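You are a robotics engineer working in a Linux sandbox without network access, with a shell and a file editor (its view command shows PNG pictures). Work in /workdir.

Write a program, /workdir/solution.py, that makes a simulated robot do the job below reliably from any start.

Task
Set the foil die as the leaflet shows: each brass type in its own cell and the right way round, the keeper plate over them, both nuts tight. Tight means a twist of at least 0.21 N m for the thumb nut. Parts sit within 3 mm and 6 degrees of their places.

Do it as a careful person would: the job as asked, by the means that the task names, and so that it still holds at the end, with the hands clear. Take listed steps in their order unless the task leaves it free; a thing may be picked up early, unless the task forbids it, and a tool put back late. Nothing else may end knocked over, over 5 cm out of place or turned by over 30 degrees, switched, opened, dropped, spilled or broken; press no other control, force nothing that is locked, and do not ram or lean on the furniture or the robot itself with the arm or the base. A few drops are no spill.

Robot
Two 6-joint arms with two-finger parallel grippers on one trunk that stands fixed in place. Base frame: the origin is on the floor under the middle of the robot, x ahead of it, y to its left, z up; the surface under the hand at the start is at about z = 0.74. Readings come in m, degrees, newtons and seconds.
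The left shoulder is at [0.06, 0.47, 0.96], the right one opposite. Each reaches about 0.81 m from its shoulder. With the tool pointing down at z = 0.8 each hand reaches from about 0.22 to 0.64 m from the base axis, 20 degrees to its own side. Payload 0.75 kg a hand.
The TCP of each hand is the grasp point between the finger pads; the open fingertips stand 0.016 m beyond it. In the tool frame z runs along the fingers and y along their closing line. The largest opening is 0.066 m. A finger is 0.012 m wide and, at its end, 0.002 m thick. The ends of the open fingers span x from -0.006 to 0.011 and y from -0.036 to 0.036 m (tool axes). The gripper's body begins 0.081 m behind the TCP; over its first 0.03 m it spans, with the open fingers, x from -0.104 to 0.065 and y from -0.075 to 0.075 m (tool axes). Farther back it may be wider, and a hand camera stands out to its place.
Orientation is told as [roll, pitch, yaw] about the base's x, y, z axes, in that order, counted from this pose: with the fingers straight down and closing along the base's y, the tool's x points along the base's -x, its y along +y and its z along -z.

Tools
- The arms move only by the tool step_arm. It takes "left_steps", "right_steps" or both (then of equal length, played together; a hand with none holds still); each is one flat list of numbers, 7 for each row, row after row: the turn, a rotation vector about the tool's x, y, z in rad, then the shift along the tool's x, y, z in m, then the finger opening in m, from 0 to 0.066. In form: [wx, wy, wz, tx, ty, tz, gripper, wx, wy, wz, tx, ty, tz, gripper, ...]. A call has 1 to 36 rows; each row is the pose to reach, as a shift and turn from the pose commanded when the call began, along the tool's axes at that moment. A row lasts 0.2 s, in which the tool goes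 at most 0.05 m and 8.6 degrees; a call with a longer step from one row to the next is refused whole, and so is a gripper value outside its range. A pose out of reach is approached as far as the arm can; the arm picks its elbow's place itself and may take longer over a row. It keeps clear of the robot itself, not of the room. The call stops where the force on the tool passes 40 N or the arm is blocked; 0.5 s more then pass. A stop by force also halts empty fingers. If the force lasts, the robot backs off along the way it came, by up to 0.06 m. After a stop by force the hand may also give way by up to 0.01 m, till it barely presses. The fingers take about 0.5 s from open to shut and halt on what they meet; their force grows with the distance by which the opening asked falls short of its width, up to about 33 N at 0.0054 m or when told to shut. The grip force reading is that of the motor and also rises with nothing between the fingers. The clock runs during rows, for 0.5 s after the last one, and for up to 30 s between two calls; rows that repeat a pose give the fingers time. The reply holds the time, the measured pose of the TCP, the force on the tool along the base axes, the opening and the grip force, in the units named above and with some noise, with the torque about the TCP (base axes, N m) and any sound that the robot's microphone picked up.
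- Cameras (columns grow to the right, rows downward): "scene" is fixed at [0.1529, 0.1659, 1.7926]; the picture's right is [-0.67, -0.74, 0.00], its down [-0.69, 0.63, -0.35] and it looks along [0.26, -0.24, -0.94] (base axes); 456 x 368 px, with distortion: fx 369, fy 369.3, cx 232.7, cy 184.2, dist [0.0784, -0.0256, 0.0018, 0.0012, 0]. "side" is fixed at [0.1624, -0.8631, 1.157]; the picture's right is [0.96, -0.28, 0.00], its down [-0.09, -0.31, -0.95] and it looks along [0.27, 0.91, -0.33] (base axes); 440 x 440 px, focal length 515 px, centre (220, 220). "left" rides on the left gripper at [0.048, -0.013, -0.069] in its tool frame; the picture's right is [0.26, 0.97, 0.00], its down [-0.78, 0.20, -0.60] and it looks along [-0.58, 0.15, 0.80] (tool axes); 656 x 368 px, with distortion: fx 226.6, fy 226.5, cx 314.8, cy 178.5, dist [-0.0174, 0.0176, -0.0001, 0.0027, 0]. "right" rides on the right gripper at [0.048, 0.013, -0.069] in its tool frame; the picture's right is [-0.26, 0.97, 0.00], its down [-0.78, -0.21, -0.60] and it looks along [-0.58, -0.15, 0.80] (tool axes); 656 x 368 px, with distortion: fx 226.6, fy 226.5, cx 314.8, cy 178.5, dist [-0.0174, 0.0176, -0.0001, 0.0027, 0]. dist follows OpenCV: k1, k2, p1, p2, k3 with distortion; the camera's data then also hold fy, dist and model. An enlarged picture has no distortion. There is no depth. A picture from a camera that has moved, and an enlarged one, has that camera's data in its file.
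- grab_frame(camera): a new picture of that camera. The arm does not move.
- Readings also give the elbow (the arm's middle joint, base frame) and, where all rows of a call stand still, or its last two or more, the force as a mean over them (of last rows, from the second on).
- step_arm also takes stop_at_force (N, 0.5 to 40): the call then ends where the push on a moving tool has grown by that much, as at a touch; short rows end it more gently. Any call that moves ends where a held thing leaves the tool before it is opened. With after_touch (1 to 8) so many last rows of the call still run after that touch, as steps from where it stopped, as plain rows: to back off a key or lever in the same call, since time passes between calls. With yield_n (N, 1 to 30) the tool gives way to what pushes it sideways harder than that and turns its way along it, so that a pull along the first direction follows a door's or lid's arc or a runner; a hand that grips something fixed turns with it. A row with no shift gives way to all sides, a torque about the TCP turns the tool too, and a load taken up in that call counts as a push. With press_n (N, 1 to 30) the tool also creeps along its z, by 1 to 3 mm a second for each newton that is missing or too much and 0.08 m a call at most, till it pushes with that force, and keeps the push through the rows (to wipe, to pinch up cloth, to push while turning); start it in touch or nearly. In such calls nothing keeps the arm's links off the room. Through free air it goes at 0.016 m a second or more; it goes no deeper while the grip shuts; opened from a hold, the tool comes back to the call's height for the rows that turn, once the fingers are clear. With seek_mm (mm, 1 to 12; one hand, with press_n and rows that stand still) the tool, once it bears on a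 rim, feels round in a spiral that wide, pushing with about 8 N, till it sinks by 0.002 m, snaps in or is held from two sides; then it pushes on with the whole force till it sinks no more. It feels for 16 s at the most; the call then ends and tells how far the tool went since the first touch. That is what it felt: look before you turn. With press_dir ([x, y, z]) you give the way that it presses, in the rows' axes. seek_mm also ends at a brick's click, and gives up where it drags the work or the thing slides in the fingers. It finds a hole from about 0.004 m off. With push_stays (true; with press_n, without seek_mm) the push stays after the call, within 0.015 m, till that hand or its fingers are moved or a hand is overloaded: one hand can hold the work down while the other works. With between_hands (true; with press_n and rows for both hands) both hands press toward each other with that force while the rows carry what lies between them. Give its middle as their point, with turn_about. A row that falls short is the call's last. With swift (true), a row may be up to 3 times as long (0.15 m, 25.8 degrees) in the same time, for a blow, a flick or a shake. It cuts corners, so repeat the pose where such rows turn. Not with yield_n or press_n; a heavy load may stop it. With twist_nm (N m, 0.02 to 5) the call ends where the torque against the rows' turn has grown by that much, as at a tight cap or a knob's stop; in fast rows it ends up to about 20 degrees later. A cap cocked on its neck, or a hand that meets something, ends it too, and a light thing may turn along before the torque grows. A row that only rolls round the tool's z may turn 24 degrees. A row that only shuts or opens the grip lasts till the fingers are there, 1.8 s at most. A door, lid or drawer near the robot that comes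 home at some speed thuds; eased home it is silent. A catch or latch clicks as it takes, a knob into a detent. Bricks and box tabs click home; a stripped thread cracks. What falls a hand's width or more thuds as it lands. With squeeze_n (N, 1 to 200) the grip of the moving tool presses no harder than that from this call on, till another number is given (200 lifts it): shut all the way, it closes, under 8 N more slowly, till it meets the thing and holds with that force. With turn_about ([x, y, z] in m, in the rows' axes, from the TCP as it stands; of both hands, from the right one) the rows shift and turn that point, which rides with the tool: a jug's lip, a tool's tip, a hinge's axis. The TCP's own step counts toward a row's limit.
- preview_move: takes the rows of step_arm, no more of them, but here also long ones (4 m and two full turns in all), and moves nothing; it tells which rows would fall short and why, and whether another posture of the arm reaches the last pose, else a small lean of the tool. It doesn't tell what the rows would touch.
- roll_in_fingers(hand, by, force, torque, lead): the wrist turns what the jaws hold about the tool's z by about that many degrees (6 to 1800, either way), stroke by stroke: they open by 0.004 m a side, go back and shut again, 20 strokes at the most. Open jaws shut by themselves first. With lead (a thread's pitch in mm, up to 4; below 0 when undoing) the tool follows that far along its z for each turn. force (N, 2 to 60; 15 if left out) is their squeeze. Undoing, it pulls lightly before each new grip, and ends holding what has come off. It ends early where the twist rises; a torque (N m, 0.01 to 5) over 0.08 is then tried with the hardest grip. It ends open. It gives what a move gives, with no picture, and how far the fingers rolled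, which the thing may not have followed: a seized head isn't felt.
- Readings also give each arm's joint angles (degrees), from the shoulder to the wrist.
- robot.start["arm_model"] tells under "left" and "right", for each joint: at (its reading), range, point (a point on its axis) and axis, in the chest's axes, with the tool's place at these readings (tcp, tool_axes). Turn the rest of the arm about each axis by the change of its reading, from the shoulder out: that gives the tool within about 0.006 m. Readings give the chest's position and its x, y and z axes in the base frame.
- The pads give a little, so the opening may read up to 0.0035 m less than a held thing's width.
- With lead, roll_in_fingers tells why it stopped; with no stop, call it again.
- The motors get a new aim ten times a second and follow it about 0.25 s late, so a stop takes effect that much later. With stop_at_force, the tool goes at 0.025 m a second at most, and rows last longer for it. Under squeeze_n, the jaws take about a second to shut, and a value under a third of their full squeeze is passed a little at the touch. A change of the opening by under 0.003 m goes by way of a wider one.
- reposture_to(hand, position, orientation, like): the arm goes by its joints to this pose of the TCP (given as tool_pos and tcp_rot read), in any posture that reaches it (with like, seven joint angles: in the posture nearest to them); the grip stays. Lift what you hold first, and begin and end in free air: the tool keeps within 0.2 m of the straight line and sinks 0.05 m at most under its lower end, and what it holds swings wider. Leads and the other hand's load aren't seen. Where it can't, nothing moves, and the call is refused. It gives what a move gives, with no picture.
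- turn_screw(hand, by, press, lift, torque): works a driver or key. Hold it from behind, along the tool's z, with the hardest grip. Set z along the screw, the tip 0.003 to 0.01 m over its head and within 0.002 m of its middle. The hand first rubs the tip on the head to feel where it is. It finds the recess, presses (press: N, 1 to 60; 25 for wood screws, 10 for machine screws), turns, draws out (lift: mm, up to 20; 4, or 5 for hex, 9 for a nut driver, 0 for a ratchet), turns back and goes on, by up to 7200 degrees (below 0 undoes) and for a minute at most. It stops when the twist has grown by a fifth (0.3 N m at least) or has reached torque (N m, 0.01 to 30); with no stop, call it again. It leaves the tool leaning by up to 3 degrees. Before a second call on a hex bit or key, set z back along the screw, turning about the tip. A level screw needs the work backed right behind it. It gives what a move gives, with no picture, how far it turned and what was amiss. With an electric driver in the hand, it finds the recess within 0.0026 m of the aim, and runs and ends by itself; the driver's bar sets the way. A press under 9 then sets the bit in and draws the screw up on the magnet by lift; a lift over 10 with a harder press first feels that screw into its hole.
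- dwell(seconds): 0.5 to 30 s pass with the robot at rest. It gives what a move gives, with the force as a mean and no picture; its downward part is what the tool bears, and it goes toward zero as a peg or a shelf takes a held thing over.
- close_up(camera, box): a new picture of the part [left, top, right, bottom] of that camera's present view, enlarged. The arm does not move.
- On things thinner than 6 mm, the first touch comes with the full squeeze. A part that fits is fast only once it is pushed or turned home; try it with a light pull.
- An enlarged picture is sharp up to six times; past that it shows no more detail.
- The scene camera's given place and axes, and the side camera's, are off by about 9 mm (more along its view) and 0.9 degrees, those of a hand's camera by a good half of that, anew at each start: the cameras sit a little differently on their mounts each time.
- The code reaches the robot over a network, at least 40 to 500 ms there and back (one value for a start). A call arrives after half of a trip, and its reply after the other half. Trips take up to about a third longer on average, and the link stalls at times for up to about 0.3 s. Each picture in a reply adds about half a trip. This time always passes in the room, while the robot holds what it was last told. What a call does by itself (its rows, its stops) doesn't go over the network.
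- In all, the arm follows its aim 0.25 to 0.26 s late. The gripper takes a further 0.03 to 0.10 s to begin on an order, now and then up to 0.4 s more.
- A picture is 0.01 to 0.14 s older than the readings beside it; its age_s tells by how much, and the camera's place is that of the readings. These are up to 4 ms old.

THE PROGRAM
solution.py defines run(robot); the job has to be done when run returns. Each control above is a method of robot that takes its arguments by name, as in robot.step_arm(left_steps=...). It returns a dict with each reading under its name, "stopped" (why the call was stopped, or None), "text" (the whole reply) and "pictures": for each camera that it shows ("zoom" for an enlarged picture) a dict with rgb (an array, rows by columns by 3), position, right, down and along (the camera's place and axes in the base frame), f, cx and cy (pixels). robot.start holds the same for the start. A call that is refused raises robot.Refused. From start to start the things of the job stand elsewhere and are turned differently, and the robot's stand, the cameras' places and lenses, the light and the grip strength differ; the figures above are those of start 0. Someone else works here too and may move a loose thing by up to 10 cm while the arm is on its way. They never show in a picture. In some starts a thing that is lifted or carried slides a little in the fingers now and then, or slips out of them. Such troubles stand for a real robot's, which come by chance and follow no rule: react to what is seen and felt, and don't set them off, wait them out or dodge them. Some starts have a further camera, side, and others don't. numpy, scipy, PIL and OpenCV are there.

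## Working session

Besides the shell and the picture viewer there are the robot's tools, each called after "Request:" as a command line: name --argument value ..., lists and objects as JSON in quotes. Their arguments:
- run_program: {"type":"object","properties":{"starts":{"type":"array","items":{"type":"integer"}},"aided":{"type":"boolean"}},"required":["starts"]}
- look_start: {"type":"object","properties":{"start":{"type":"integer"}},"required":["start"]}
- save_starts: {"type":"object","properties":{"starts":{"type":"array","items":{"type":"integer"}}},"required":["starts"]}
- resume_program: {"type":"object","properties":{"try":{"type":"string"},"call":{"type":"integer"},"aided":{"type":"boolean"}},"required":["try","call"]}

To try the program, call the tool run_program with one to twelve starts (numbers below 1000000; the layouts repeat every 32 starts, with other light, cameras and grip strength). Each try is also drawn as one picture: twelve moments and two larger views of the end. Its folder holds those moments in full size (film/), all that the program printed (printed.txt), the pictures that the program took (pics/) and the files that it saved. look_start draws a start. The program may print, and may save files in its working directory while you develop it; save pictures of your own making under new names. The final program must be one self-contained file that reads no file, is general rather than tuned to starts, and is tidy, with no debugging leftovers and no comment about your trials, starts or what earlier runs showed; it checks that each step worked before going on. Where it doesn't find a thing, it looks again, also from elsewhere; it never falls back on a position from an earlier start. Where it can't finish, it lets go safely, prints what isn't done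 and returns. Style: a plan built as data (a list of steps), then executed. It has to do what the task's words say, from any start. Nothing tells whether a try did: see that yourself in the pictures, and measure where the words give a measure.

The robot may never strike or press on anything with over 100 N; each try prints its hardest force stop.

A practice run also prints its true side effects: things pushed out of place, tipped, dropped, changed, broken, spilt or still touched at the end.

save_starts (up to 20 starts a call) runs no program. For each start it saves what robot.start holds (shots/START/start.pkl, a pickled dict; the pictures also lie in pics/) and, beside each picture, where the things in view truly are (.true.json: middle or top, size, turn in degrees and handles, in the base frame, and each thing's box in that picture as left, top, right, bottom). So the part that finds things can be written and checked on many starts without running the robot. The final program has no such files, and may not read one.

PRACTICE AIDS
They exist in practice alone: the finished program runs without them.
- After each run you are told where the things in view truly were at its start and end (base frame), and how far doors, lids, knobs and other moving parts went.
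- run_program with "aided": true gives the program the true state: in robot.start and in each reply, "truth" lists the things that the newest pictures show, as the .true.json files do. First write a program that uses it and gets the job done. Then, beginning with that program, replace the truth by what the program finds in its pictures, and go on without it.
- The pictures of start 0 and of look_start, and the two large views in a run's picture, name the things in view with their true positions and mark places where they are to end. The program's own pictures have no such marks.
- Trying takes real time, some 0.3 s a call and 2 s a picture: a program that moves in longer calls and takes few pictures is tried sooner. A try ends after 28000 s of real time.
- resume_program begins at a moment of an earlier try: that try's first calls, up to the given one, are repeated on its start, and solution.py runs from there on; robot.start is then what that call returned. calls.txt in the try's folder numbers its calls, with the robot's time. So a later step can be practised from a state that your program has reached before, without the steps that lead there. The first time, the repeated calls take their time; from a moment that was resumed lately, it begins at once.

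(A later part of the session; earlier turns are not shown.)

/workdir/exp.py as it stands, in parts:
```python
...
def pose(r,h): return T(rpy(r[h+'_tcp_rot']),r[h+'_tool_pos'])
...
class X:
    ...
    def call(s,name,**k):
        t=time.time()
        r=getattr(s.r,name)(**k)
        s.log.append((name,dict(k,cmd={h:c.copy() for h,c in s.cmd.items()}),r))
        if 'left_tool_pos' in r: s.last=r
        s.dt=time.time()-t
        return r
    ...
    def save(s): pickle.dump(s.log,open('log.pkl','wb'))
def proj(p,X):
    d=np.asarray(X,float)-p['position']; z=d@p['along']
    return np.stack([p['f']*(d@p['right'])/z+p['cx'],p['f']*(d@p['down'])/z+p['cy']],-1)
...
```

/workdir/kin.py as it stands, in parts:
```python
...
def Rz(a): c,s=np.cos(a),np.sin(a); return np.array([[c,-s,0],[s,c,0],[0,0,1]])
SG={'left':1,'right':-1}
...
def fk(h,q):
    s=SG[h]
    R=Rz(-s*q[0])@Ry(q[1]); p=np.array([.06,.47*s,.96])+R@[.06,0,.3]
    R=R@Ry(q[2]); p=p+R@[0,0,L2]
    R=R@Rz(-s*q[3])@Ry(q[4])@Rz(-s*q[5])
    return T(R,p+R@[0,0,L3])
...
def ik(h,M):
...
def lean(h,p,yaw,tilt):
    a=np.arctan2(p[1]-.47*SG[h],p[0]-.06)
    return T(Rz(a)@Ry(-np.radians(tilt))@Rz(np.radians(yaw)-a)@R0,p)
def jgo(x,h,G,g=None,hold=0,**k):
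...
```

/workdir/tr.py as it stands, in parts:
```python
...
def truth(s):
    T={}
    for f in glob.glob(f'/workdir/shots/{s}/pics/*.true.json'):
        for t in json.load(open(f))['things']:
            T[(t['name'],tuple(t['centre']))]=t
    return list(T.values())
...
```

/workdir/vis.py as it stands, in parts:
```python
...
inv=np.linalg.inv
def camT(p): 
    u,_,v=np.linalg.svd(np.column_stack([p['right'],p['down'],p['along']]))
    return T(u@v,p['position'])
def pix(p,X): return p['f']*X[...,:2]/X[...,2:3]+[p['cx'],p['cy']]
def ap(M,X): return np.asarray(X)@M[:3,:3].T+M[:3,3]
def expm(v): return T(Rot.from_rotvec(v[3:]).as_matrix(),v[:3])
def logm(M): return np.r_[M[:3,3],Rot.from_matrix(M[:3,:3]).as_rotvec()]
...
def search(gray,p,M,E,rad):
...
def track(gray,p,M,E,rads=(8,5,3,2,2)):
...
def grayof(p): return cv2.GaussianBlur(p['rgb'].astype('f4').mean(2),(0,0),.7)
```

```bash
cd /workdir; cat > t1.py <<'E'
from vis import *
def die_edges(g):
    hx,hy,cx,cy,pitch,xf,xn=g
    E=[]
    def rc(x,y,a,b,na,nb,sg):
        for nx,ny in((1,0),(-1,0),(0,1),(0,-1)):
            for s in np.linspace(-1,1,(nb if nx else na)+2)[1:-1]:
                E.append([x+nx*a+abs(ny)*s*a,y+ny*b+abs(nx)*s*b,0,abs(ny),abs(nx),0,nx*sg,ny*sg,0])
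    rc(0,0,hx,hy,20,40,-1)
    for x,n in((xf,8),(xn,5)):
        for i in range(n): rc(x,(i-(n-1)/2)*pitch,cx,cy,6,4,1)
    return np.array(E)
g0=np.array([60,140,15.8,8.7,20.2,31,-31])*1e-3
def coarse(p,gray,Mw):
    # plane image, search rotation/scale/shift
    C=camT(p); M=inv(C)@Mw; K=np.array([[p['f'],0,p['cx']],[0,p['f'],p['cy']],[0,0,1]])
    tm=np.zeros((150,310),'f4'); tm[15:135,15:295]=1
    for x,n in((31,8),(-31,5)):
        for i in range(n):
            y=(i-(n-1)/2)*20.2; tm[int(75+x-16):int(75+x+16),int(155+y-8.5):int(155+y+9)]=.3
    res=[]
    for a in np.arange(-12,13,2):
      for sc in(.88,.94,1,1.06,1.12):
        A=M@T(Rz(np.radians(a))*sc,[0,0,0])
        H=K@A[:3][:,[0,1,3]]@np.array([[0,1e-3,-.125],[1e-3,0,-.205],[0,0,1]])
        w=cv2.warpPerspective(gray,H,(410,250),flags=cv2.WARP_INVERSE_MAP|cv2.INTER_LINEAR,borderValue=60)
        m=cv2.matchTemplate(w,tm,cv2.TM_CCOEFF_NORMED); _,v,_,l=cv2.minMaxLoc(m)
        B=A@T(np.eye(3),[(l[1]-50)*1e-3,(l[0]-50)*1e-3,0]); B[:3]/=sc
        res.append((v,B))
    res.sort(key=lambda t:-t[0]); return [b for v,b in res[:4]]
if __name__=='__main__':
  D=[];E=die_edges(g0)
  for run in '006_start0','006_start32':
    L=pickle.load(open(f'runs/{run}/log.pkl','rb'))
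    for i,(n,k,r) in enumerate(L):
        if n!='close_up':continue
        p=r['pictures']['zoom']; gray=grayof(p); best=None
        for B in coarse(p,gray,T(np.eye(3),[.478,-.046,.756])):
          for dy in(0,-.02,.02):
            M,sc,o=track(gray,p,B@T(np.eye(3),[0,dy,0]),E,(10,7,5,3,2))
            if best is None or sc>best[1]:best=(M,sc,o)
        M,sc,o=best; h=k['camera']
        D.append(dict(run=run,h=h,M=M,sc=sc,o=o,p={a:b for a,b in p.items() if a!='rgb'},r={a:b for a,b in L[i+1][2].items()},r0=L[i-1][2],cmd=k['cmd'][h]))
        print(run,h,sc,end='; ')
  pickle.dump(D,open('diefit.pkl','wb'))
E
time python3 t1.py; cat > t2.py <<'E'
from t1 import *
D=[d for d in pickle.load(open('diefit.pkl','rb')) if d['sc']>230]
def f(v):
    g=g0.copy(); g[[0,2,3,4,5,6]]+=v[:6]; E=die_edges(g); out=[]
    for i,d in enumerate(D[:24]):
        q,n,good=d['o']
        out.append(((pix(d['p'],ap(d['M']@expm(v[6+6*i:12+6*i]),E[good,:3]))-q[good])*n[good]).sum(1))
    return np.concatenate(out)
s=optimize.least_squares(f,np.zeros(6+6*min(24,len(D))),max_nfev=4,x_scale=1e-3)
g=g0.copy(); g[[0,2,3,4,5,6]]+=s.x[:6]; print(len(D),g*1000,s.fun.std())
E
python3 t2.py
```

```text
006_start0 left 275; 006_start0 left 266; 006_start0 left 317; 006_start0 left 258; 006_start0 left 312; 006_start0 left 304; 006_start0 left 286; 006_start0 left 288; 006_start0 left 204; 006_start0 left 253; 006_start0 left 192; 006_start0 left 232; 006_start0 left 270; 006_start0 left 265; 006_start0 left 265; 006_start0 left 279; 006_start0 left 277; 006_start0 left 281; 006_start0 left 288; 006_start0 left 280; 006_start0 left 279; 006_start0 left 200; 006_start0 left 279; 006_start0 left 255; 006_start0 right 305; 006_start0 right 226; 006_start0 right 234; 006_start0 right 304; 006_start0 right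 231; 006_start0 right 253; 006_start0 right 263; 006_start0 right 234; 006_start0 right 214; 006_start0 right 346; 006_start0 right 260; 006_start0 right 301; 006_start0 right 192; 006_start0 right 305; 006_start0 right 282; 006_start0 right 159; 006_start0 right 208; 006_start0 right 282; 006_start0 right 227; 006_start0 right 134; 006_start0 right 221; 006_start0 right 32; 006_start0 right 299; 006_start0 right 292; 006_start32 left 287; 006_start32 left 259; 006_start32 left 312; 006_start32 left 274; 006_start32 left 305; 006_start32 left 309; 006_start32 left 297; 006_start32 left 286; 006_start32 left 236; 006_start32 left 266; 006_start32 left 208; 006_start32 left 230; 006_start32 left 285; 006_start32 left 251; 006_start32 left 269; 006_start32 left 262; 006_start32 left 288; 006_start32 left 278; 006_start32 left 295; 006_start32 left 275; 006_start32 left 278; 006_start32 left 222; 006_start32 left 282; 006_start32 left 275; 006_start32 right 282; 006_start32 right 177; 006_start32 right 193; 006_start32 right 285; 006_start32 right 192; 006_start32 right 223; 006_start32 right 273; 006_start32 right 232; 006_start32 right 209; 006_start32 right 332; 006_start32 right 252; 006_start32 right 289; 006_start32 right 183; 006_start32 right 294; 006_start32 right 233; 006_start32 right 139; 006_start32 right 164; 006_start32 right 72; 006_start32 right 193; 006_start32 right 96; 006_start32 right 134; 006_start32 right 47; 006_start32 right 288; 006_start32 right 276; 68 [ 60.05708387 140.          15.58366521   8.63874659  20.11679011
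  30.94208214 -31.08464718] 0.22114054719853454
real	0m36.604s
user	0m38.591s
sys	0m0.920s
```

```bash
cd /workdir; cat > t2.py <<'E'
from t1 import *
np.set_printoptions(precision=2,suppress=True,linewidth=200)
DD=[d for d in pickle.load(open('diefit.pkl','rb')) if d['sc']>190]
def grav(h,q):
    # generic gravity torque pattern
    s=SG[h]; sh=np.array([.06,.47*s,.96]); R1=Rz(-s*q[0]); R2=R1@Ry(q[1]); el=sh+R2@[.06,0,.3]; R3=R2@Ry(q[2]); wr=el+R3@[0,0,.3]
    R4=R3@Rz(-s*q[3]); R5=R4@Ry(q[4]); R6=R5@Rz(-s*q[5])
    ms=[(.8,(sh+el)/2,1),(.7,(el+wr)/2,2),(.9,wr+R6@[-.01,0,.07],5)]
    ax=[(sh,-s*R1[:,2]),(sh,R2[:,1]),(el,R3[:,1]),(wr,-s*R3[:,2]),(wr,R5[:,1]),(wr,-s*R5[:,2])]
    return np.array([sum(np.cross(c-o,[0,0,-9.81*m])@a for m,c,k in ms if k>=j) for j,(o,a) in enumerate(ax)])
for run in '006_start0','006_start32':
  D=[d for d in DD if d['run']==run]
  for d in D:
    h=d['h']; d['q']=ik(h,pose(d['r'],h)); d['tau']=grav(h,d['q']); d['e']=ik(h,d['cmd'])-d['q']
    d['mount']=inv(pose(d['r'],h))@camT(d['p'])
  mount={h:np.mean([logm(d['mount']) for d in D if d['h']==h],0) for h in SG}
  print(mount['left']*1000,mount['right']*1000)
  for name,use in [('off',[1,0,0,0]),('off+comp',[1,1,0,0]),('+back',[1,1,1,0]),('+base',[1,1,1,1])]:
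    def f(v,reg=True):
        W=T(Rz(v[3]),np.array([.478,-.046,.756])+v[:3]); out=[]
        for d in D:
            h=d['h']; w=v[5:35] if h=='left' else v[35:65]
            q=d['q']+w[6:12]*use[0]+w[12:18]*d['tau']*use[1]+w[18:24]*np.tanh(d['e']/.002)*use[2]
            B=T(np.eye(3),[.06,.47*SG[h],.96]); B=B@expm(w[24:30]*use[3])@inv(B)
            C=B@fk(h,q)@expm(mount[h])@expm(w[:6]); M=d['M'].copy(); M[:3,3]*=1+v[4]
            e=logm(inv(C@M)@W) ; e[:3]=logm(W@inv(M)@inv(C))[:3]*0+((C@M)[:3,3]-W[:3,3])
            out.append(np.r_[e[:3]*1000,np.degrees(e[3:])*3])
        return np.r_[np.concatenate(out),v*10] if reg else np.array(out)
    s=optimize.least_squares(f,np.zeros(65),loss='soft_l1',x_scale=.01,max_nfev=12)
    r=f(s.x,False); print(run,name,'res',np.median(np.abs(r),0)*1.5,'die',s.x[:5]*1000)
    for h,w in(('left',s.x[5:35]),('right',s.x[35:])):
        print('   ',h,'cam',w[:3]*1000,np.degrees(w[3:6]),'off',np.degrees(w[6:12]),'comp',np.degrees(w[12:18]),'back',np.degrees(w[18:24]),'base',w[24:27]*1000,np.degrees(w[27:30]))
E
time python3 t2.py
```

```text
[  47.63  -12.48  -68.42 -544.33 -418.14 1263.41] [  47.69   12.64  -69.35 -448.46 -581.89 1757.69]
006_start0 off res [0.55 0.82 0.78 1.18 1.39 0.5 ] die [ -1.19 -11.87   5.42 -15.51  -4.84]
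    left cam [ 3.07 -3.68  0.29] [ 0.29 -2.37  3.06] off [ 2.66 -0.3  -0.61 -4.02 -2.83 -3.88] comp [ 0. -0. -0.  0.  0. -0.] back [ 0.  0. -0.  0. -0.  0.] base [0. 0. 0.] [-0.  0.  0.]
    right cam [-0.93  0.46 -4.36] [-0.24  0.16 -0.47] off [-1.34 -0.34  0.12  0.6   2.1  -0.47] comp [0. 0. 0. 0. 0. 0.] back [0. 0. 0. 0. 0. 0.] base [0. 0. 0.] [0. 0. 0.]
006_start0 off+comp res [2.39 1.71 1.36 1.85 6.58 2.09] die [-8.71 -5.1  -2.37 11.37 -2.91]
    left cam [ 0.88 -3.06 -1.79] [-0.06 -1.81  2.53] off [ 2.45 -0.37 -0.3  -2.98 -0.71 -3.11] comp [ 0.    0.14 -0.41  0.11 -0.26  0.03] back [-0.  0.  0. -0.  0. -0.] base [-0. -0. -0.] [-0.  0. -0.]
    right cam [-0.94 -1.58 -1.54] [-0.24  0.18 -0.43] off [-0.21  0.26  0.13  0.32  0.9  -0.46] comp [ 0.   -0.09  0.32  0.    0.09 -0.  ] back [0. 0. 0. 0. 0. 0.] base [0. 0. 0.] [0. 0. 0.]
006_start0 +back res [1.4  1.22 1.2  1.63 5.97 2.1 ] die [-8.6  -5.02 -1.25 11.51 -4.66]
    left cam [ 1.02 -3.74 -2.51] [-0.08 -1.71  2.45] off [ 2.46 -0.35 -0.26 -2.84 -0.74 -2.99] comp [-0.    0.12 -0.38  0.09 -0.25  0.03] back [-0.05  0.03 -0.07 -0.33  0.16 -1.09] base [ 0. -0.  0.] [ 0.  0. -0.]
    right cam [-1.11 -1.29 -1.76] [-0.2   0.17 -0.44] off [-0.21  0.28  0.13  0.24  0.91 -0.46] comp [-0.   -0.1   0.3   0.    0.12 -0.  ] back [ 0.01  0.02 -0.09 -0.15 -0.06 -0.12] base [0. 0. 0.] [0. 0. 0.]
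006_start0 +base res [0.79 0.87 0.91 0.78 0.76 0.4 ] die [-4.13 -3.83  1.9  10.8  -4.71]
    left cam [ 2.41 -3.45  2.56] [ 0.55 -2.06  2.46] off [ 1.33 -0.51 -0.48 -3.88 -1.48 -3.21] comp [ 0.    0.1  -0.49  0.14 -0.26  0.02] back [ 0.02 -0.03 -0.06 -0.08 -0.01  0.07] base [-7.58 10.75 -8.63] [ 0.08 -0.65 -1.33]
    right cam [-0.5  -1.95 -0.75] [-0.19  0.01 -0.3 ] off [ 0.32  0.25  0.11  0.33  1.23 -0.25] comp [ 0.   -0.07  0.16  0.02  0.06 -0.  ] back [-0.01 -0.01 -0.07 -0.03 -0.07 -0.04] base [11.7  -6.92  6.73] [0.12 0.53 0.32]
[  47.99  -12.88  -69.07 -543.98 -417.87 1263.91] [  47.93   12.83  -69.52 -448.53 -582.38 1758.3 ]
006_start32 off res [1.63 1.56 1.71 1.48 2.44 1.65] die [-2.17 -8.43  4.27  1.07 -3.52]
    left cam [ 6.91 -8.55 -2.78] [-0.15 -1.72  3.  ] off [ 2.55 -0.51 -0.83 -4.14 -1.81 -3.46] comp [ 0.  0. -0. -0.  0.  0.] back [-0.  0.  0.  0.  0.  0.] base [ 0. -0. -0.] [-0. -0. -0.]
    right cam [-0.7   4.54  5.85] [-0.15  0.53 -0.35] off [-0.82  0.18  0.21  0.27  1.15 -0.6 ] comp [0. 0. 0. 0. 0. 0.] back [0. 0. 0. 0. 0. 0.] base [0. 0. 0.] [0. 0. 0.]
006_start32 off+comp res [2.27 3.73 1.   1.07 2.77 3.86] die [-4.84 -8.93  7.83  3.33 -6.49]
    left cam [ 7.11 -4.54 -5.52] [-0.06 -1.82  3.29] off [ 2.72 -0.66 -0.38 -3.62 -1.63 -3.75] comp [-0.    0.09 -0.34  0.12 -0.38  0.04] back [0. 0. 0. 0. 0. 0.] base [-0. -0.  0.] [-0.  0.  0.]
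    right cam [-1.09  3.6   7.71] [-0.25  0.64 -0.47] off [-0.81  0.16  0.09  0.31  1.15 -0.76] comp [-0.   -0.14  0.27 -0.01  0.03  0.  ] back [0. 0. 0. 0. 0. 0.] base [0. 0. 0.] [0. 0. 0.]
006_start32 +back res [0.57 0.57 0.51 0.83 1.18 0.49] die [ -1.05 -11.5    6.61 -20.55  -1.57]
    left cam [ 9.35 -2.1  -6.03] [ 0.45 -2.28  3.32] off [ 2.5  -0.51 -0.05 -3.51 -3.45 -4.05] comp [ 0.    0.03 -0.05  0.17 -0.18 -0.  ] back [-0.   -0.03 -0.06  0.32  0.    0.21] base [-0.  0.  0.] [-0. -0. -0.]
    right cam [-0.25  4.25  8.08] [-0.03  0.39 -0.24] off [-1.35 -0.28 -0.27  0.68  2.36 -0.43] comp [-0.   -0.01  0.06  0.04 -0.19  0.02] back [-0.   -0.01 -0.05  0.06 -0.02  0.06] base [0. 0. 0.] [0. 0. 0.]
006_start32 +base res [0.54 0.73 0.68 0.35 0.88 0.74] die [ 0.55  1.04  3.22 -1.64 -2.15]
    left cam [ 8.87  0.42 -9.65] [ 0.46 -2.37  3.63] off [ 0.42 -0.6   0.02 -4.07 -3.7  -4.36] comp [ 0.    0.05  0.15  0.32 -0.12  0.03] back [-0.01 -0.01 -0.08  0.09 -0.09  0.7 ] base [-9.96 -2.44 -7.83] [-0.85  0.16 -0.43]
    right cam [-0.23  2.03 11.65] [ 0.04  0.33 -0.16] off [-0.05  0.21 -0.06  0.36  1.81 -0.32] comp [-0.   -0.04 -0.02  0.01  0.14  0.02] back [-0.01 -0.03 -0.06 -0.04 -0.07  0.01] base [9.41 1.41 4.61] [ 0.13  0.55 -0.05]
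real	0m35.497s
user	0m43.595s
sys	0m0.052s
```

```bash
cd /workdir; cat >> vis.py <<'E'
def gn(f,x,it=6,c=None,eps=1e-6):
    for _ in range(it):
        r=f(x); J=np.column_stack([(f(x+eps*e)-r)/eps for e in np.eye(len(x))])
        w=np.ones(len(r)) if c is None or _<2 else 1/(1+(r/c)**2)
        x=x-np.linalg.solve(J.T@(J*w[:,None])+1e-9*np.eye(len(x)),J.T@(w*r))
    return x
E
python3 - <<'E'
s=open('t2.py').read()
s=s.replace("s=optimize.least_squares(f,np.zeros(65),loss='soft_l1',x_scale=.01,max_nfev=12)","s=type('S',(),dict(x=gn(f,np.zeros(65),6,1.)))")
s=s.replace("v*10","v*np.r_[[10]*5,([30]*3+[5]*3+[5]*6+[10]*12+[50]*6)*2]")
s=s.replace("; e[:3]=logm(W@inv(M)@inv(C))[:3]*0+((C@M)[:3,3]-W[:3,3])","; e[:3]=(C@M)[:3,3]-W[:3,3]")
open('t2.py','w').write(s)
E
time python3 t2.py | cut -c1-260
```

```text
[  47.63  -12.48  -68.42 -544.33 -418.14 1263.41] [  47.69   12.64  -69.35 -448.46 -581.89 1757.69]
006_start0 off res [0.39 0.6  0.45 1.04 1.29 0.42] die [ -1.07 -12.2    2.99 -22.36  -2.02]
    left cam [ 3.37 -1.31 -2.19] [ 0.42 -2.41  2.9 ] off [ 2.55  0.09 -0.22 -3.85 -3.77 -4.51] comp [0. 0. 0. 0. 0. 0.] back [0. 0. 0. 0. 0. 0.] base [0. 0. 0.] [0. 0. 0.]
    right cam [-0.57 -0.96 -2.91] [-0.28  0.05 -0.32] off [-1.36 -0.47  0.3   0.57  2.12 -0.34] comp [0. 0. 0. 0. 0. 0.] back [0. 0. 0. 0. 0. 0.] base [0. 0. 0.] [0. 0. 0.]
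006_start0 off+comp res [0.35 0.52 0.54 0.87 1.26 0.38] die [ -2.23 -12.82   5.13 -22.76  -3.24]
    left cam [ 3.25 -3.69  1.75] [ 0.35 -2.38  2.88] off [ 2.71 -1.36  0.15 -3.86 -3.48 -4.45] comp [ 0.    0.08 -0.04  1.76  1.34  0.12] back [0. 0. 0. 0. 0. 0.] base [0. 0. 0.] [0. 0. 0.]
    right cam [-0.51 -0.39 -3.32] [-0.24  0.04 -0.3 ] off [-1.33 -0.96  0.41  0.59  2.26 -0.32] comp [ 0.    0.03  0.02  0.27 -0.22  0.78] back [0. 0. 0. 0. 0. 0.] base [0. 0. 0.] [0. 0. 0.]
006_start0 +back res [0.33 0.44 0.48 0.89 1.11 0.46] die [ -2.29 -12.71   5.21 -22.53  -2.2 ]
    left cam [ 3.23 -3.62  1.49] [ 0.35 -2.37  2.87] off [ 2.71 -1.42  0.31 -3.87 -3.47 -4.43] comp [ 0.    0.08 -0.07  1.67  1.25  0.58] back [ 0.   -0.01 -0.02 -0.01  0.01  0.02] base [0. 0. 0.] [0. 0. 0.]
    right cam [-0.59 -0.25 -3.59] [-0.21  0.04 -0.3 ] off [-1.32 -0.97  0.55  0.62  2.24 -0.32] comp [ 0.    0.03 -0.02  0.04 -0.07  1.34] back [ 0.01 -0.01 -0.05  0.06 -0.01 -0.03] base [0. 0. 0.] [0. 0. 0.]
006_start0 +base res [0.25 0.26 0.34 0.55 0.74 0.35] die [ -2.1  -12.52   1.59 -21.48   0.63]
    left cam [ 2.85 -5.06  3.19] [ 0.34 -2.26  2.89] off [ 2.75 -1.03  0.39 -4.16 -3.81 -4.3 ] comp [ 0.    0.05 -0.11  1.81  1.47 -0.03] back [-0.02 -0.01 -0.02 -0.01  0.01  0.02] base [-0.19  2.37  2.31] [-0.08  0.51 -0.03]
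    right cam [-0.41  0.15 -4.58] [-0.14 -0.03 -0.31] off [-1.23 -1.13  0.33  0.32  2.27 -0.27] comp [ 0.    0.   -0.07 -0.64 -0.28  1.2 ] back [-0.01 -0.01 -0.07 -0.01 -0.04 -0.03] base [ 0.27 -1.86 -2.38] [-0.15  0.92 -0.01]
[  47.99  -12.88  -69.07 -543.98 -417.87 1263.91] [  47.93   12.83  -69.52 -448.53 -582.38 1758.3 ]
006_start32 off res [0.48 0.52 0.36 0.87 1.26 0.47] die [ -0.7  -11.76   5.39 -22.08  -1.91]
    left cam [ 8.7  -1.17 -7.61] [ 0.46 -1.86  2.67] off [ 2.49  0.22 -0.51 -3.83 -3.66 -4.58] comp [0. 0. 0. 0. 0. 0.] back [0. 0. 0. 0. 0. 0.] base [0. 0. 0.] [0. 0. 0.]
    right cam [-0.25  2.94  9.67] [-0.09  0.36 -0.2 ] off [-1.37 -0.53  0.08  0.61  2.31 -0.4 ] comp [0. 0. 0. 0. 0. 0.] back [0. 0. 0. 0. 0. 0.] base [0. 0. 0.] [0. 0. 0.]
006_start32 off+comp res [0.48 0.63 0.5  0.8  1.21 0.53] die [ -0.89 -12.89   5.11 -23.52  -2.32]
    left cam [ 8.59 -3.41 -4.08] [ 0.36 -1.86  2.7 ] off [ 2.58 -0.59 -0.14 -3.79 -3.66 -4.58] comp [ 0.    0.05 -0.08  1.8   1.5  -0.63] back [0. 0. 0. 0. 0. 0.] base [0. 0. 0.] [0. 0. 0.]
    right cam [-0.18  2.47 10.69] [-0.09  0.38 -0.2 ] off [-1.46 -0.97  0.25  0.66  2.28 -0.41] comp [0.   0.03 0.03 1.21 0.24 1.04] back [0. 0. 0. 0. 0. 0.] base [0. 0. 0.] [0. 0. 0.]
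006_start32 +back res [0.48 0.56 0.57 0.74 1.09 0.38] die [ -0.58 -12.85   4.5  -24.63   0.24]
    left cam [ 8.68 -4.1  -3.38] [ 0.36 -1.87  2.71] off [ 2.54 -0.96  0.45 -3.59 -3.66 -4.62] comp [ 0.    0.07 -0.2   1.58  1.56 -0.65] back [ 0.02 -0.02 -0.05  0.16 -0.02 -0.11] base [0. 0. 0.] [0. 0. 0.]
    right cam [-0.29  2.6  10.45] [-0.06  0.39 -0.19] off [-1.5  -0.95  0.36  0.7   2.25 -0.41] comp [ 0.    0.03 -0.01  1.29  0.24  0.91] back [-0.01 -0.02 -0.05  0.08 -0.03  0.09] base [0. 0. 0.] [0. 0. 0.]
006_start32 +base res [0.28 0.34 0.42 0.39 0.62 0.37] die [  0.37 -10.08   1.08 -19.4    3.  ]
    left cam [ 8.41 -5.32 -2.09] [ 0.35 -1.77  2.72] off [ 2.36 -0.68  0.85 -3.96 -3.83 -4.51] comp [ 0.    0.06 -0.33  1.6   1.77 -0.87] back [ 0.01 -0.02 -0.06  0.15 -0.04 -0.02] base [-1.46  2.79  0.75] [-0.25  0.41 -0.02]
    right cam [-0.21  3.35  9.17] [ 0.03  0.32 -0.15] off [-1.13 -0.04 -0.34  0.37  2.2  -0.33] comp [ 0.   -0.04 -0.03 -0.34  0.01  1.77] back [-0.02 -0.02 -0.05 -0.01 -0.01  0.05] base [ 1.44 -2.37 -0.8 ] [ 0.03  0.66 -0.01]
real	0m14.312s
user	0m19.321s
sys	0m0.036s
```

```bash
cd /workdir; cat > solution.py <<'E'
import sys; sys.path.insert(0,'/workdir')
from kin import *
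def run(robot):
    x=X(robot); rng=np.random.default_rng(0)
    jgo(x,'right',lean('right',np.array([.33,-.42,.95]),0,0))
    h='left'
    G=lean(h,np.array([.46,.05,.86]),-90,25); jgo(x,h,G,hold=2)
    q0=ik(h,G); amp=np.radians([.1,.3,.2,.12,.12,.12])
    for i in range(4): x.call('dwell',seconds=2)
    for k in list(range(1,13))+list(range(11,-13,-1))+list(range(-11,1)):
        jgo(x,h,fk(h,q0+amp*k))
    for i in range(4): x.call('dwell',seconds=2)
    for k in [5,10,15,20,15,10,5,0,-5,-10,0,10,20]:
        jgo(x,h,fk(h,q0+amp*k))
        x.call('dwell',seconds=1)
    for h in 'left','right':
        jgo(x,h,lean(h,np.array([.3,.42*SG[h],.86]),0,0))
        for g in .066,.044,.022,.008,0:
            jgo(x,h,x.cmd[h],g=g,hold=4)
            x.call('close_up',camera=h,box=[130,40,500,248])
    x.save()
E
cat > t2.py <<'E'
from kin import *
import sys
np.set_printoptions(precision=2,suppress=True,linewidth=200,floatmode='fixed')
L=pickle.load(open(sys.argv[1]+'/log.pkl','rb')); h='left'
q0=None
for n,k,r in L[2:85]:
    c=np.degrees(ik(h,k['cmd'][h])); q=np.degrees(ik(h,pose(r,h)))
    if q0 is None:q0=c
    print(n[0],'%.1f'%(c-q0)[1],' '.join('%5.2f'%v for v in q-c))
E
```

```text
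(no output)
```

Request:
run_program --starts '[0]'

```text
start 0: the program ran to its end; ended at 146 s after 106 calls; force stops 0; side effects: none; picture: runs/007_start0/film.png
truly, at the start (base frame, m): letter b type middle [0.372, -0.122, 0.754], turned -167.0 degrees; letter r type middle [0.516, 0.156, 0.754], turned 156.0 degrees; letter i type middle [0.562, 0.253, 0.754], turned -106.0 degrees; letter m type middle [0.24, -0.216, 0.754], turned -161.0 degrees; letter c type middle [0.341, 0.047, 0.754], turned 51.0 degrees; letter a type middle [0.393, -0.324, 0.754], turned -10.0 degrees; letter s type middle [0.477, 0.31, 0.754], turned -162.0 degrees; letter k type middle [0.523, -0.333, 0.754], turned 62.0 degrees; diamond type middle [0.411, 0.233, 0.754], turned -119.0 degrees; letter n type middle [0.484, -0.246, 0.754], turned -14.0 degrees; letter o type middle [0.481, 0.218, 0.754], turned -81.0 degrees; figure eight type middle [0.466, -0.298, 0.754], turned -99.0 degrees; diamond type middle [0.577, 0.205, 0.754], turned -85.0 degrees; keeper plate middle [0.633, -0.018, 0.761], turned -85.0 degrees; thumb nut middle [0.651, 0.158, 0.75], turned -102.0 degrees; thumb nut middle [0.601, -0.228, 0.75], turned -83.0 degrees
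truly, at the end (base frame, m): letter b type middle [0.372, -0.122, 0.754], turned -167.0 degrees; letter r type middle [0.516, 0.156, 0.754], turned 156.0 degrees; letter i type middle [0.562, 0.253, 0.754], turned -106.0 degrees; letter m type middle [0.24, -0.216, 0.754], turned -161.0 degrees; letter c type middle [0.341, 0.047, 0.754], turned 51.0 degrees; letter a type middle [0.393, -0.324, 0.754], turned -10.0 degrees; letter s type middle [0.477, 0.31, 0.754], turned -162.0 degrees; letter k type middle [0.523, -0.333, 0.754], turned 62.0 degrees; diamond type middle [0.411, 0.233, 0.754], turned -119.0 degrees; letter n type middle [0.484, -0.246, 0.754], turned -14.0 degrees; letter o type middle [0.481, 0.218, 0.754], turned -81.0 degrees; figure eight type middle [0.466, -0.298, 0.754], turned -99.0 degrees; diamond type middle [0.577, 0.205, 0.754], turned -85.0 degrees; keeper plate middle [0.633, -0.018, 0.761], turned -85.0 degrees; thumb nut middle [0.651, 0.158, 0.75], turned -102.0 degrees; thumb nut middle [0.601, -0.228, 0.75], turned -83.0 degrees
```

```bash
cd /workdir; python3 t2.py runs/007_start0
```

```text
s 0.0  0.23 -0.56 -0.63 -0.08  0.53  0.25
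d 0.0  0.19 -0.49 -0.54 -0.04  0.52  0.15
d 0.0  0.15 -0.49 -0.38  0.04  0.42  0.15
d 0.0  0.16 -0.44 -0.31 -0.07  0.38  0.21
d 0.0  0.10 -0.41 -0.25  0.01  0.35  0.18
s 0.3  0.00 -0.69 -0.44 -0.14  0.27 -0.03
s 0.6 -0.08 -0.68 -0.30  0.20 -0.09 -0.22
s 0.9 -0.12 -0.74 -0.40 -0.24 -0.07 -0.19
s 1.2 -0.18 -0.71 -0.48  0.27 -0.09 -0.39
s 1.5 -0.22 -0.65 -0.49  0.15 -0.13 -0.38
s 1.8 -0.18 -0.67 -0.52  0.10 -0.03 -0.35
s 2.1 -0.22 -0.65 -0.62 -0.05  0.13 -0.44
s 2.4 -0.27 -0.61 -0.62  0.32  0.09 -0.45
s 2.7 -0.15 -0.64 -0.43  0.05  0.13 -0.21
s 3.0 -0.10 -0.67 -0.47 -0.10  0.07 -0.06
s 3.3 -0.17 -0.61 -0.62  0.26  0.06 -0.16
s 3.6 -0.22 -0.70 -0.48  0.20  0.01 -0.18
s 3.3 -0.13 -0.35 -0.29  0.33  0.31 -0.31
s 3.0 -0.00 -0.03 -0.06  0.16  0.32 -0.07
s 2.7  0.12  0.30  0.09  0.11  0.47  0.09
s 2.4  0.11  0.61  0.27  0.27  0.46  0.09
s 2.1  0.10  0.89  0.19  0.18  0.39  0.13
s 1.8  0.10  1.22  0.29  0.15  0.18  0.21
s 1.5  0.21  1.53  0.41  0.04  0.31  0.30
s 1.2  0.23  1.83  0.14 -0.06  0.42  0.38
s 0.9  0.31  2.06 -0.09 -0.24  0.49  0.48
s 0.6  0.18  2.12 -0.11  0.02  0.59  0.08
s 0.3  0.17  2.11  0.01  0.39  0.55 -0.37
s 0.0  0.24  2.01  0.18  0.01  0.40 -0.12
s -0.3  0.25  2.05  0.34  0.14  0.13  0.06
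s -0.6  0.32  2.11  0.28 -0.06  0.34  0.23
s -0.9  0.27  2.12  0.19  0.03  0.48  0.14
s -1.2  0.16  2.02  0.36  0.17  0.47 -0.03
s -1.5  0.26  2.15  0.24  0.06  0.45  0.16
s -1.8  0.19  2.18  0.30  0.07  0.36  0.13
s -2.1  0.12  2.18  0.10  0.25  0.35 -0.05
s -2.4  0.20  2.19  0.24  0.17  0.20  0.13
s -2.7  0.07  2.01  0.19  0.44  0.36 -0.20
s -3.0  0.08  1.97  0.25  0.49  0.19 -0.23
s -3.3 -0.00  2.10  0.06  0.64  0.38 -0.49
s -3.6  0.10  2.18 -0.09  0.57  0.59 -0.32
s -3.3 -0.07  1.69 -0.25  0.09  0.26 -0.09
s -3.0 -0.14  1.32 -0.33  0.21  0.11 -0.12
s -2.7 -0.06  0.99 -0.33 -0.35 -0.18  0.30
s -2.4 -0.11  0.68 -0.29 -0.20 -0.11  0.16
s -2.1 -0.18  0.41 -0.44  0.08 -0.15  0.09
s -1.8 -0.25  0.04 -0.44  0.11 -0.13 -0.37
s -1.5 -0.20 -0.25 -0.43  0.14  0.15 -0.19
s -1.2 -0.08 -0.46 -0.48 -0.16  0.14  0.11
s -0.9 -0.18 -0.46 -0.62  0.21  0.15 -0.02
s -0.6 -0.22 -0.50 -0.68  0.05  0.11  0.02
s -0.3 -0.12 -0.43 -0.68 -0.15  0.25  0.24
s 0.0  0.03 -0.49 -0.63 -0.58  0.13  0.54
d 0.0  0.05 -0.44 -0.53 -0.58  0.11  0.53
d 0.0  0.05 -0.39 -0.39  0.08  0.05  0.08
d 0.0  0.06 -0.36 -0.37  0.02  0.14  0.21
d 0.0  0.05 -0.29 -0.36  0.02  0.06  0.19
s 1.5 -0.10 -0.30 -0.90 -0.12 -0.00 -0.32
d 1.5 -0.10 -0.31 -0.70 -0.05  0.01 -0.30
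s 3.0 -0.23 -0.51 -0.31 -0.13 -0.33 -0.16
d 3.0 -0.19 -0.25 -0.31  0.21 -0.18 -0.23
s 4.5 -0.32 -0.51 -0.54  0.19 -0.19 -0.49
d 4.5 -0.18 -0.49 -0.41  0.04 -0.26 -0.26
s 6.0 -0.16 -0.57 -0.83  0.04  0.00 -0.16
d 6.0 -0.09 -0.50 -0.79 -0.06  0.10 -0.04
s 4.5  0.29  1.08 -0.14 -0.19  0.69  0.37
d 4.5  0.21  1.01 -0.15 -0.18  0.62  0.31
s 3.0  0.15  2.15  0.23  0.36  0.14 -0.23
d 3.0  0.12  2.04  0.17  0.25  0.12 -0.16
s 1.5  0.29  2.12  0.17 -0.32  0.52  0.42
d 1.5  0.07  2.01 -0.02  0.17  0.47 -0.25
s 0.0  0.24  2.13  0.27  0.32  0.47  0.23
d 0.0  0.22  2.06  0.05  0.27  0.55  0.19
s -1.5  0.34  2.14  0.46 -0.14  0.25  0.27
d -1.5  0.27  1.99  0.44 -0.06  0.00  0.16
s -3.0  0.19  1.94  0.53 -0.03  0.07  0.16
d -3.0  0.15  1.85  0.43 -0.12  0.06  0.23
s 0.0 -0.27 -0.73 -0.29  0.01 -0.19 -0.17
d 0.0 -0.27 -0.64 -0.13  0.08  0.04 -0.24
s 3.0 -0.19 -0.54 -0.79 -0.12  0.04 -0.20
d 3.0 -0.17 -0.52 -0.44 -0.15 -0.05 -0.11
s 6.0 -0.17 -0.75 -0.36 -0.18 -0.20 -0.24
d 6.0 -0.13 -0.62 -0.38 -0.19 -0.02 -0.12
```

```bash
cd /workdir; cat > t3.py <<'E'
from vis import *
np.set_printoptions(precision=2,suppress=True,linewidth=200,floatmode='fixed')
L=pickle.load(open('runs/007_start0/log.pkl','rb')); h='left'
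def er(i):
    n,k,r=L[i]; M=pose(r,h); C=k['cmd'][h]
    return np.r_[(M[:3,3]-C[:3,3])*1000,np.degrees(Rot.from_matrix(M[:3,:3]@C[:3,:3].T).as_rotvec())]
for a,b in((10,19),(28,43),(50,55)):
    E=np.array([er(i) for i in range(a,b)]); print(E.mean(0),E.std(0))
for i in list(range(2,7))+list(range(54,59)): print(L[i][0],er(i),L[i][2]['left_contact_force'])
print('drift in 1 s dwell',np.array([er(i+1)-er(i) for i in range(59,85,2)]).std(0))
R=[pose(L[i][2],'right')[:3,3]*1000 for i in range(2,85,6)]; print((np.array(R)-R[0]).T)
Z=[r['pictures']['zoom']['rgb'][...,::-1] for n,k,r in L if n=='close_up']
cv2.imwrite('v/a.png',np.vstack([np.hstack(Z[0:5:2]),np.hstack(Z[5:10:2])]))
E
python3 t3.py
```

```text
[ 4.16 -2.19  9.53 -0.86 -0.78 -0.02] [0.42 0.35 0.41 0.12 0.10 0.11]
[ -5.34   2.28 -23.18   1.79   1.98  -0.14] [0.95 0.62 0.97 0.16 0.10 0.09]
[ 3.43 -1.50  8.47 -0.65 -0.67  0.22] [0.50 0.34 0.55 0.13 0.13 0.05]
step_arm [ 0.20 -3.40  8.80 -0.50 -0.42 -0.04] [2.0, -2.8, 4.1]
dwell [ 0.10 -2.80  7.60 -0.40 -0.33 -0.07] [0.3, -0.9, 4.3]
dwell [-0.10 -2.20  6.70 -0.39 -0.24  0.00] [-0.9, 0.2, 3.5]
dwell [-0.20 -1.90  5.90 -0.29 -0.25  0.00] [-1.4, 1.2, 3.5]
dwell [-0.10 -1.40  5.20 -0.29 -0.15  0.07] [-2.1, 0.6, 2.0]
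step_arm [ 3.30 -2.10  8.80 -0.53 -0.90  0.22] [2.3, -1.8, 4.0]
dwell [ 2.80 -1.80  7.60 -0.42 -0.81  0.19] [0.7, -0.2, 4.0]
dwell [ 1.30 -2.30  6.30 -0.60 -0.42  0.06] [-0.1, 0.4, 1.9]
dwell [ 1.00 -2.00  5.70 -0.50 -0.33  0.13] [-2.5, 2.9, 2.3]
dwell [ 1.10 -2.00  5.10 -0.50 -0.33  0.13] [-2.0, 1.4, 2.2]
drift in 1 s dwell [1.15 0.56 1.73 0.21 0.23 0.06]
[[ 0.00 -0.50 -0.50 -0.50 -0.70 -0.70 -0.70 -0.50 -0.70 -0.80 -0.80 -1.00 -1.00 -1.00]
 [ 0.00 -0.20 -0.30 -0.30 -0.60 -0.60 -0.30  0.00 -0.10 -0.20 -0.30 -0.50 -0.50 -0.50]
 [ 0.00  0.30  0.60  0.90  1.40  1.60  1.80  2.00  2.00  2.10  2.30  2.30  2.40  2.50]]
```

View /workdir/v/a.png

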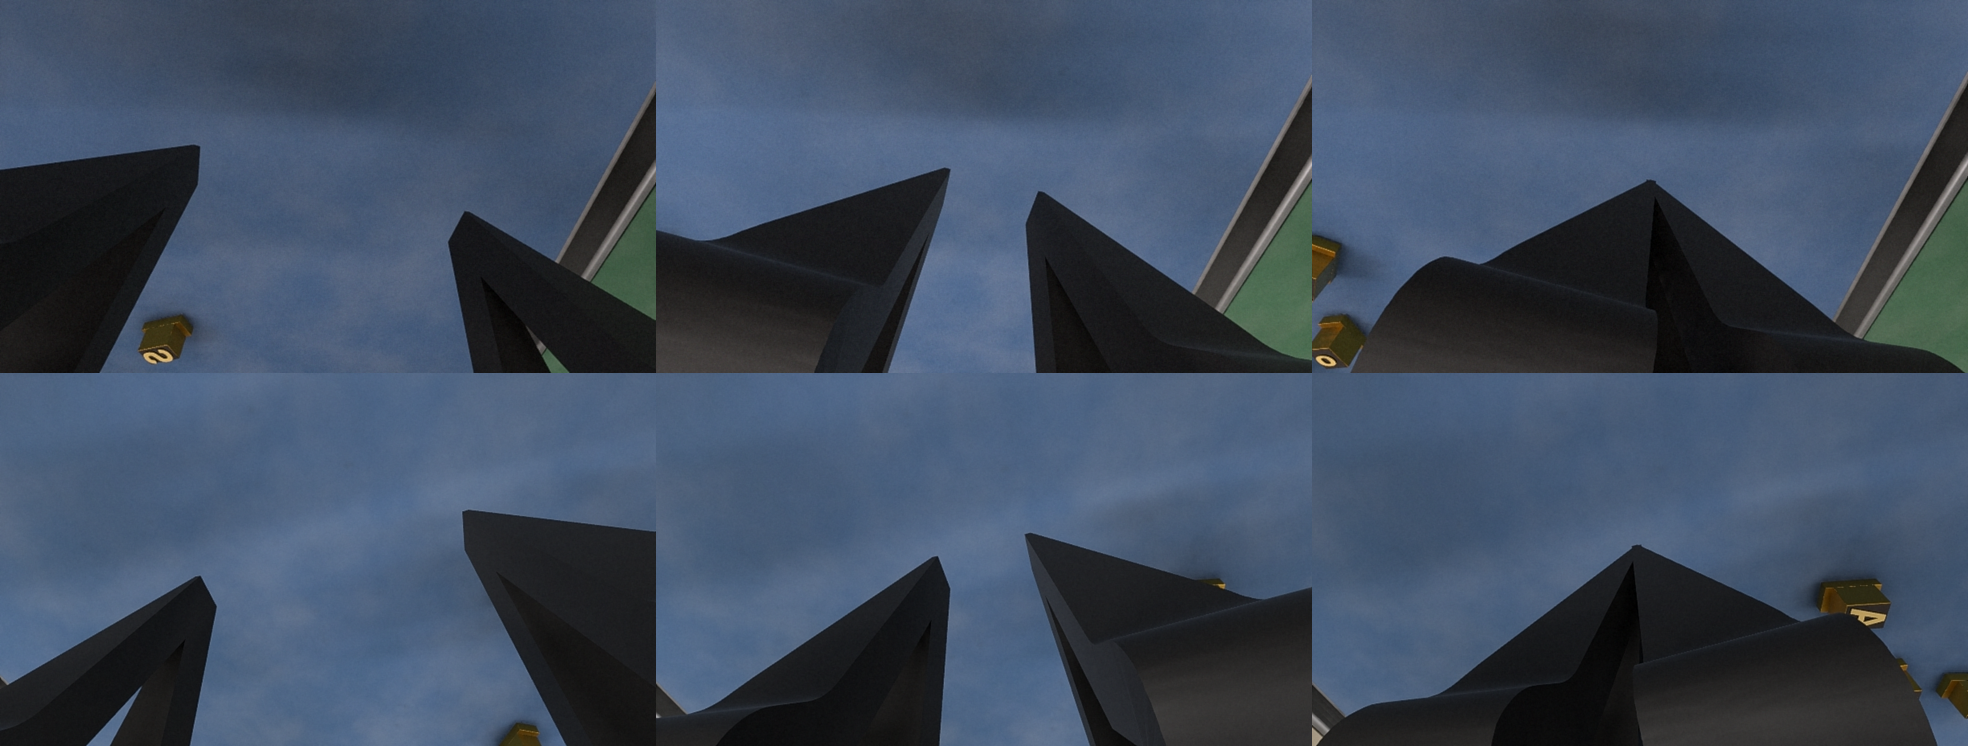

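```bash
cd /workdir; cat > t3.py <<'E'
from vis import *
np.set_printoptions(precision=2,suppress=True,linewidth=200)
L=pickle.load(open('runs/007_start0/log.pkl','rb'))
S=[]
for i,(n,k,r) in enumerate(L):
    if n=='close_up':
        h=k['camera']; p=r['pictures']['zoom']; S.append((h,L[i-1][2][h+'_opening'],p,inv(pose(L[i-1][2],h))@camT(p)))
def fingers(g,o):
    xa,xb,y0,t,ax,ay,bx,by=g; E=[]
    for s in(1,-1):
        y=o/2+y0
        def seg(a,d,ls,nrm):
            d=np.array(d)/np.linalg.norm(d)
            for l in ls: E.append(np.r_[(np.array(a)+d*l),d,nrm]*([1,s,1]*3))
        seg([xa,y+t,.016],[ax,ay,-1],np.linspace(.002,.024,12),[.3,1,.3])
        seg([xb,y,.016],[bx,by,-1],np.linspace(.002,.024,12),[-.5,-1,0])
        seg([xb,y,.016],[1,0,0],np.linspace(.15,.85,8)*(xa-xb),[0,-1,.5])
        seg([xa,y,.016],[0,1,0],np.linspace(.3,.7,3)*t,[1,0,1])
    return np.array(E)
if __name__=='__main__':
  # initial from clicks
  pts={0:[(199,147),(198,184),(465,211),(449,242)],2:[(949-656,169),None,(1039-656,191),(1026-656,225)],5:[(200,576-373),(216,606-373),(463,511-373),(465,549-373)],7:[(937-656,556-373),(950-656,589-373),(1025-656,534-373),None]}
  def f(v):
    out=[]
    for i,P_ in pts.items():
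        h,o,p,m=S[i]; M=inv(m@expm(v[2:8] if h=='left' else v[8:14])); y=o/2+v[1]
        for u,X in zip(P_,[(.009,-y,.016),(v[0],-y,.016),(.009,y,.016),(v[0],y,.016)]):
            if u: out+=list(pix(p,ap(M,X))-u)
    return np.r_[out,v[5:8]*200,v[11:14]*200]
  v=gn(f,np.zeros(14)); print(v*1000,f(v).std())
  g=np.array([.009,v[0],v[1],.002,.16,.4,-.36,.07]); cam=v[2:]
  from itertools import product
  for rad in 14,10,6,4,3,2,2:
    obs=[]
    for i in(0,1,2,5,6,7):
        h,o,p,m=S[i]; M=inv(m@expm(cam[:6] if h=='left' else cam[6:]))
        gray=cv2.GaussianBlur(p['rgb'][...,2].astype('f4'),(0,0),.7)
        q,n,good=search(gray,p,M,fingers(g,o),rad); obs.append((i,q,n,good))
    def f(v):
        gg=g.copy(); gg[1:]+=v[:7]; out=[]
        for i,q,n,good in obs:
            h,o,p,m=S[i]; c=cam+v[7:]; M=inv(m@expm(c[:6] if h=='left' else c[6:]))
            out+=list(((pix(p,ap(M,fingers(gg,o)[good,:3]))-q[good])*n[good]).sum(1))
        c=cam+v[7:]
        return np.r_[out,c[3:6]*50,c[9:]*50]
    v=gn(f,np.zeros(19),5,rad/5); r=f(v); g[1:]+=v[:7]; cam=cam+v[7:]
    print(g*1000,cam*1000,np.median(abs(r)),(abs(r)<.5).sum(),len(r))
  out=[]
  for i in(0,2,7):
        h,o,p,m=S[i]; M=inv(m@expm(cam[:6] if h=='left' else cam[6:])); im=p['rgb'][...,::-1].copy()
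        for u in pix(p,ap(M,fingers(g,o)[:,:3])): cv2.circle(im,tuple(np.round(u).astype(int)),1,(0,0,255),-1)
        out.append(im[100:300,150:550])
  cv2.imwrite('v/a.png',np.hstack(out)); print(np.round(g,5).tolist())
E
python3 t3.py
```

```text
[-0.99  0.23  1.17 -2.1  -5.06  1.   -2.88 -1.72 -1.47  0.17 -4.71 -0.29 -2.17  1.92] 0.6281752057612573
[   9.     -0.98   -0.03    1.74  192.93  442.04 -351.83   95.37] [  1.71  -1.07  -4.54  10.86  -6.87  -1.38   0.02   0.17  -4.26   0.02 -13.99   1.27] 0.371365408196304 284 421
[   9.     -1.02   -0.04    1.6   193.49  444.   -349.68   95.31] [  1.73  -1.02  -4.5   11.22  -7.17  -1.65   0.07   0.13  -4.2   -0.45 -14.38   1.02] 0.36806418746724434 284 425
[   9.     -1.01   -0.05    1.6   193.95  440.77 -344.62   94.42] [  1.81  -1.04  -4.5   10.95  -7.87  -2.21  -0.05   0.2   -4.27   0.03 -13.25   1.35] 0.3589079326781681 289 411
[   9.     -1.05   -0.04    1.6   194.87  437.02 -339.12   93.53] [  1.87  -0.94  -4.52  11.92  -8.4   -2.31   0.01   0.28  -4.32   0.61 -13.93   1.31] 0.3410364076218974 289 409
[   9.     -1.04   -0.04    1.62  197.94  430.95 -331.78   92.04] [  1.95  -1.05  -4.59  10.72  -9.14  -3.13  -0.2    0.35  -4.52   0.97 -11.96   1.95] 0.3086084775420245 284 387
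[   9.     -0.98   -0.03    1.65  211.84  406.59 -315.07   87.91] [  2.22  -1.29  -4.77   8.17 -11.52  -4.87  -0.95   0.33  -4.8    0.23  -4.73   4.04] 0.18597325482974325 266 348
[   9.     -1.01   -0.02    1.6   209.83  406.92 -315.17   86.79] [  2.18  -1.05  -4.74  10.61 -11.07  -4.37  -0.53   0.38  -4.84   0.4   -8.85   4.44] 0.16223101378666765 277 360
[0.009, -0.00101, -2e-05, 0.0016, 0.20983, 0.40692, -0.31517, 0.08679]
```

View /workdir/v/a.png

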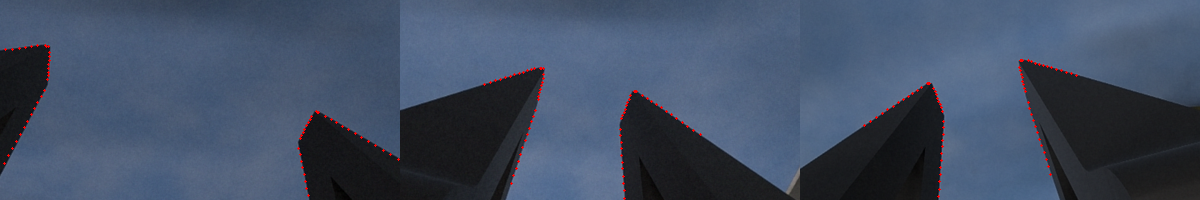

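```bash
cd /workdir; cat > t3.py <<'E'
from vis import *
np.set_printoptions(precision=5,suppress=True,linewidth=200)
R={h:[] for h in SG}; tiles=[]
for s in range(32):
    d=pickle.load(open(f'shots/{s}/start.pkl','rb'))
    for h in SG:
        m=d['arm_model'][h]; u,_,v=np.linalg.svd(np.array(m['tool_axes']).T)
        R[h].append(logm(inv(pose(d,h))@camT(d['pictures'][h])))
    p=d['pictures']['side']
    from tr import truth
    k=[t for t in truth(s) if 'keeper' in t['name']][0]['centre']
    u=proj(p,np.array(k)+[.13,0,.09]).astype(int)
    im=np.pad(p['rgb'][...,::-1],((200,200),(200,200),(0,0)))[u[1]+120:u[1]+280,u[0]+110:u[0]+290]
    tiles.append(im)
for h in SG: print(h,np.mean(R[h],0),np.std(R[h],0)); print(expm(np.mean(R[h],0)))
cv2.imwrite('v/a.png',np.vstack([np.hstack(tiles[i:i+8]) for i in range(0,32,8)]))
E
python3 t3.py
```

```text
left [ 0.04785 -0.01261 -0.06874 -0.54381 -0.41858  1.26435] [0.00061 0.00054 0.00046 0.00119 0.00101 0.00094]
[[ 0.25589 -0.77572 -0.57686  0.04785]
 [ 0.96671  0.20533  0.15271 -0.01261]
 [-0.00001 -0.59673  0.80244 -0.06874]
 [ 0.       0.       0.       1.     ]]
right [ 0.04773  0.01266 -0.0696  -0.44815 -0.58221  1.7595 ] [0.00037 0.00036 0.00014 0.00133 0.00119 0.00111]
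[[-0.2562  -0.77577 -0.57666  0.04773]
 [ 0.96662 -0.20569 -0.15275  0.01266]
 [-0.00011 -0.59655  0.80257 -0.0696 ]
 [ 0.       0.       0.       1.     ]]
```

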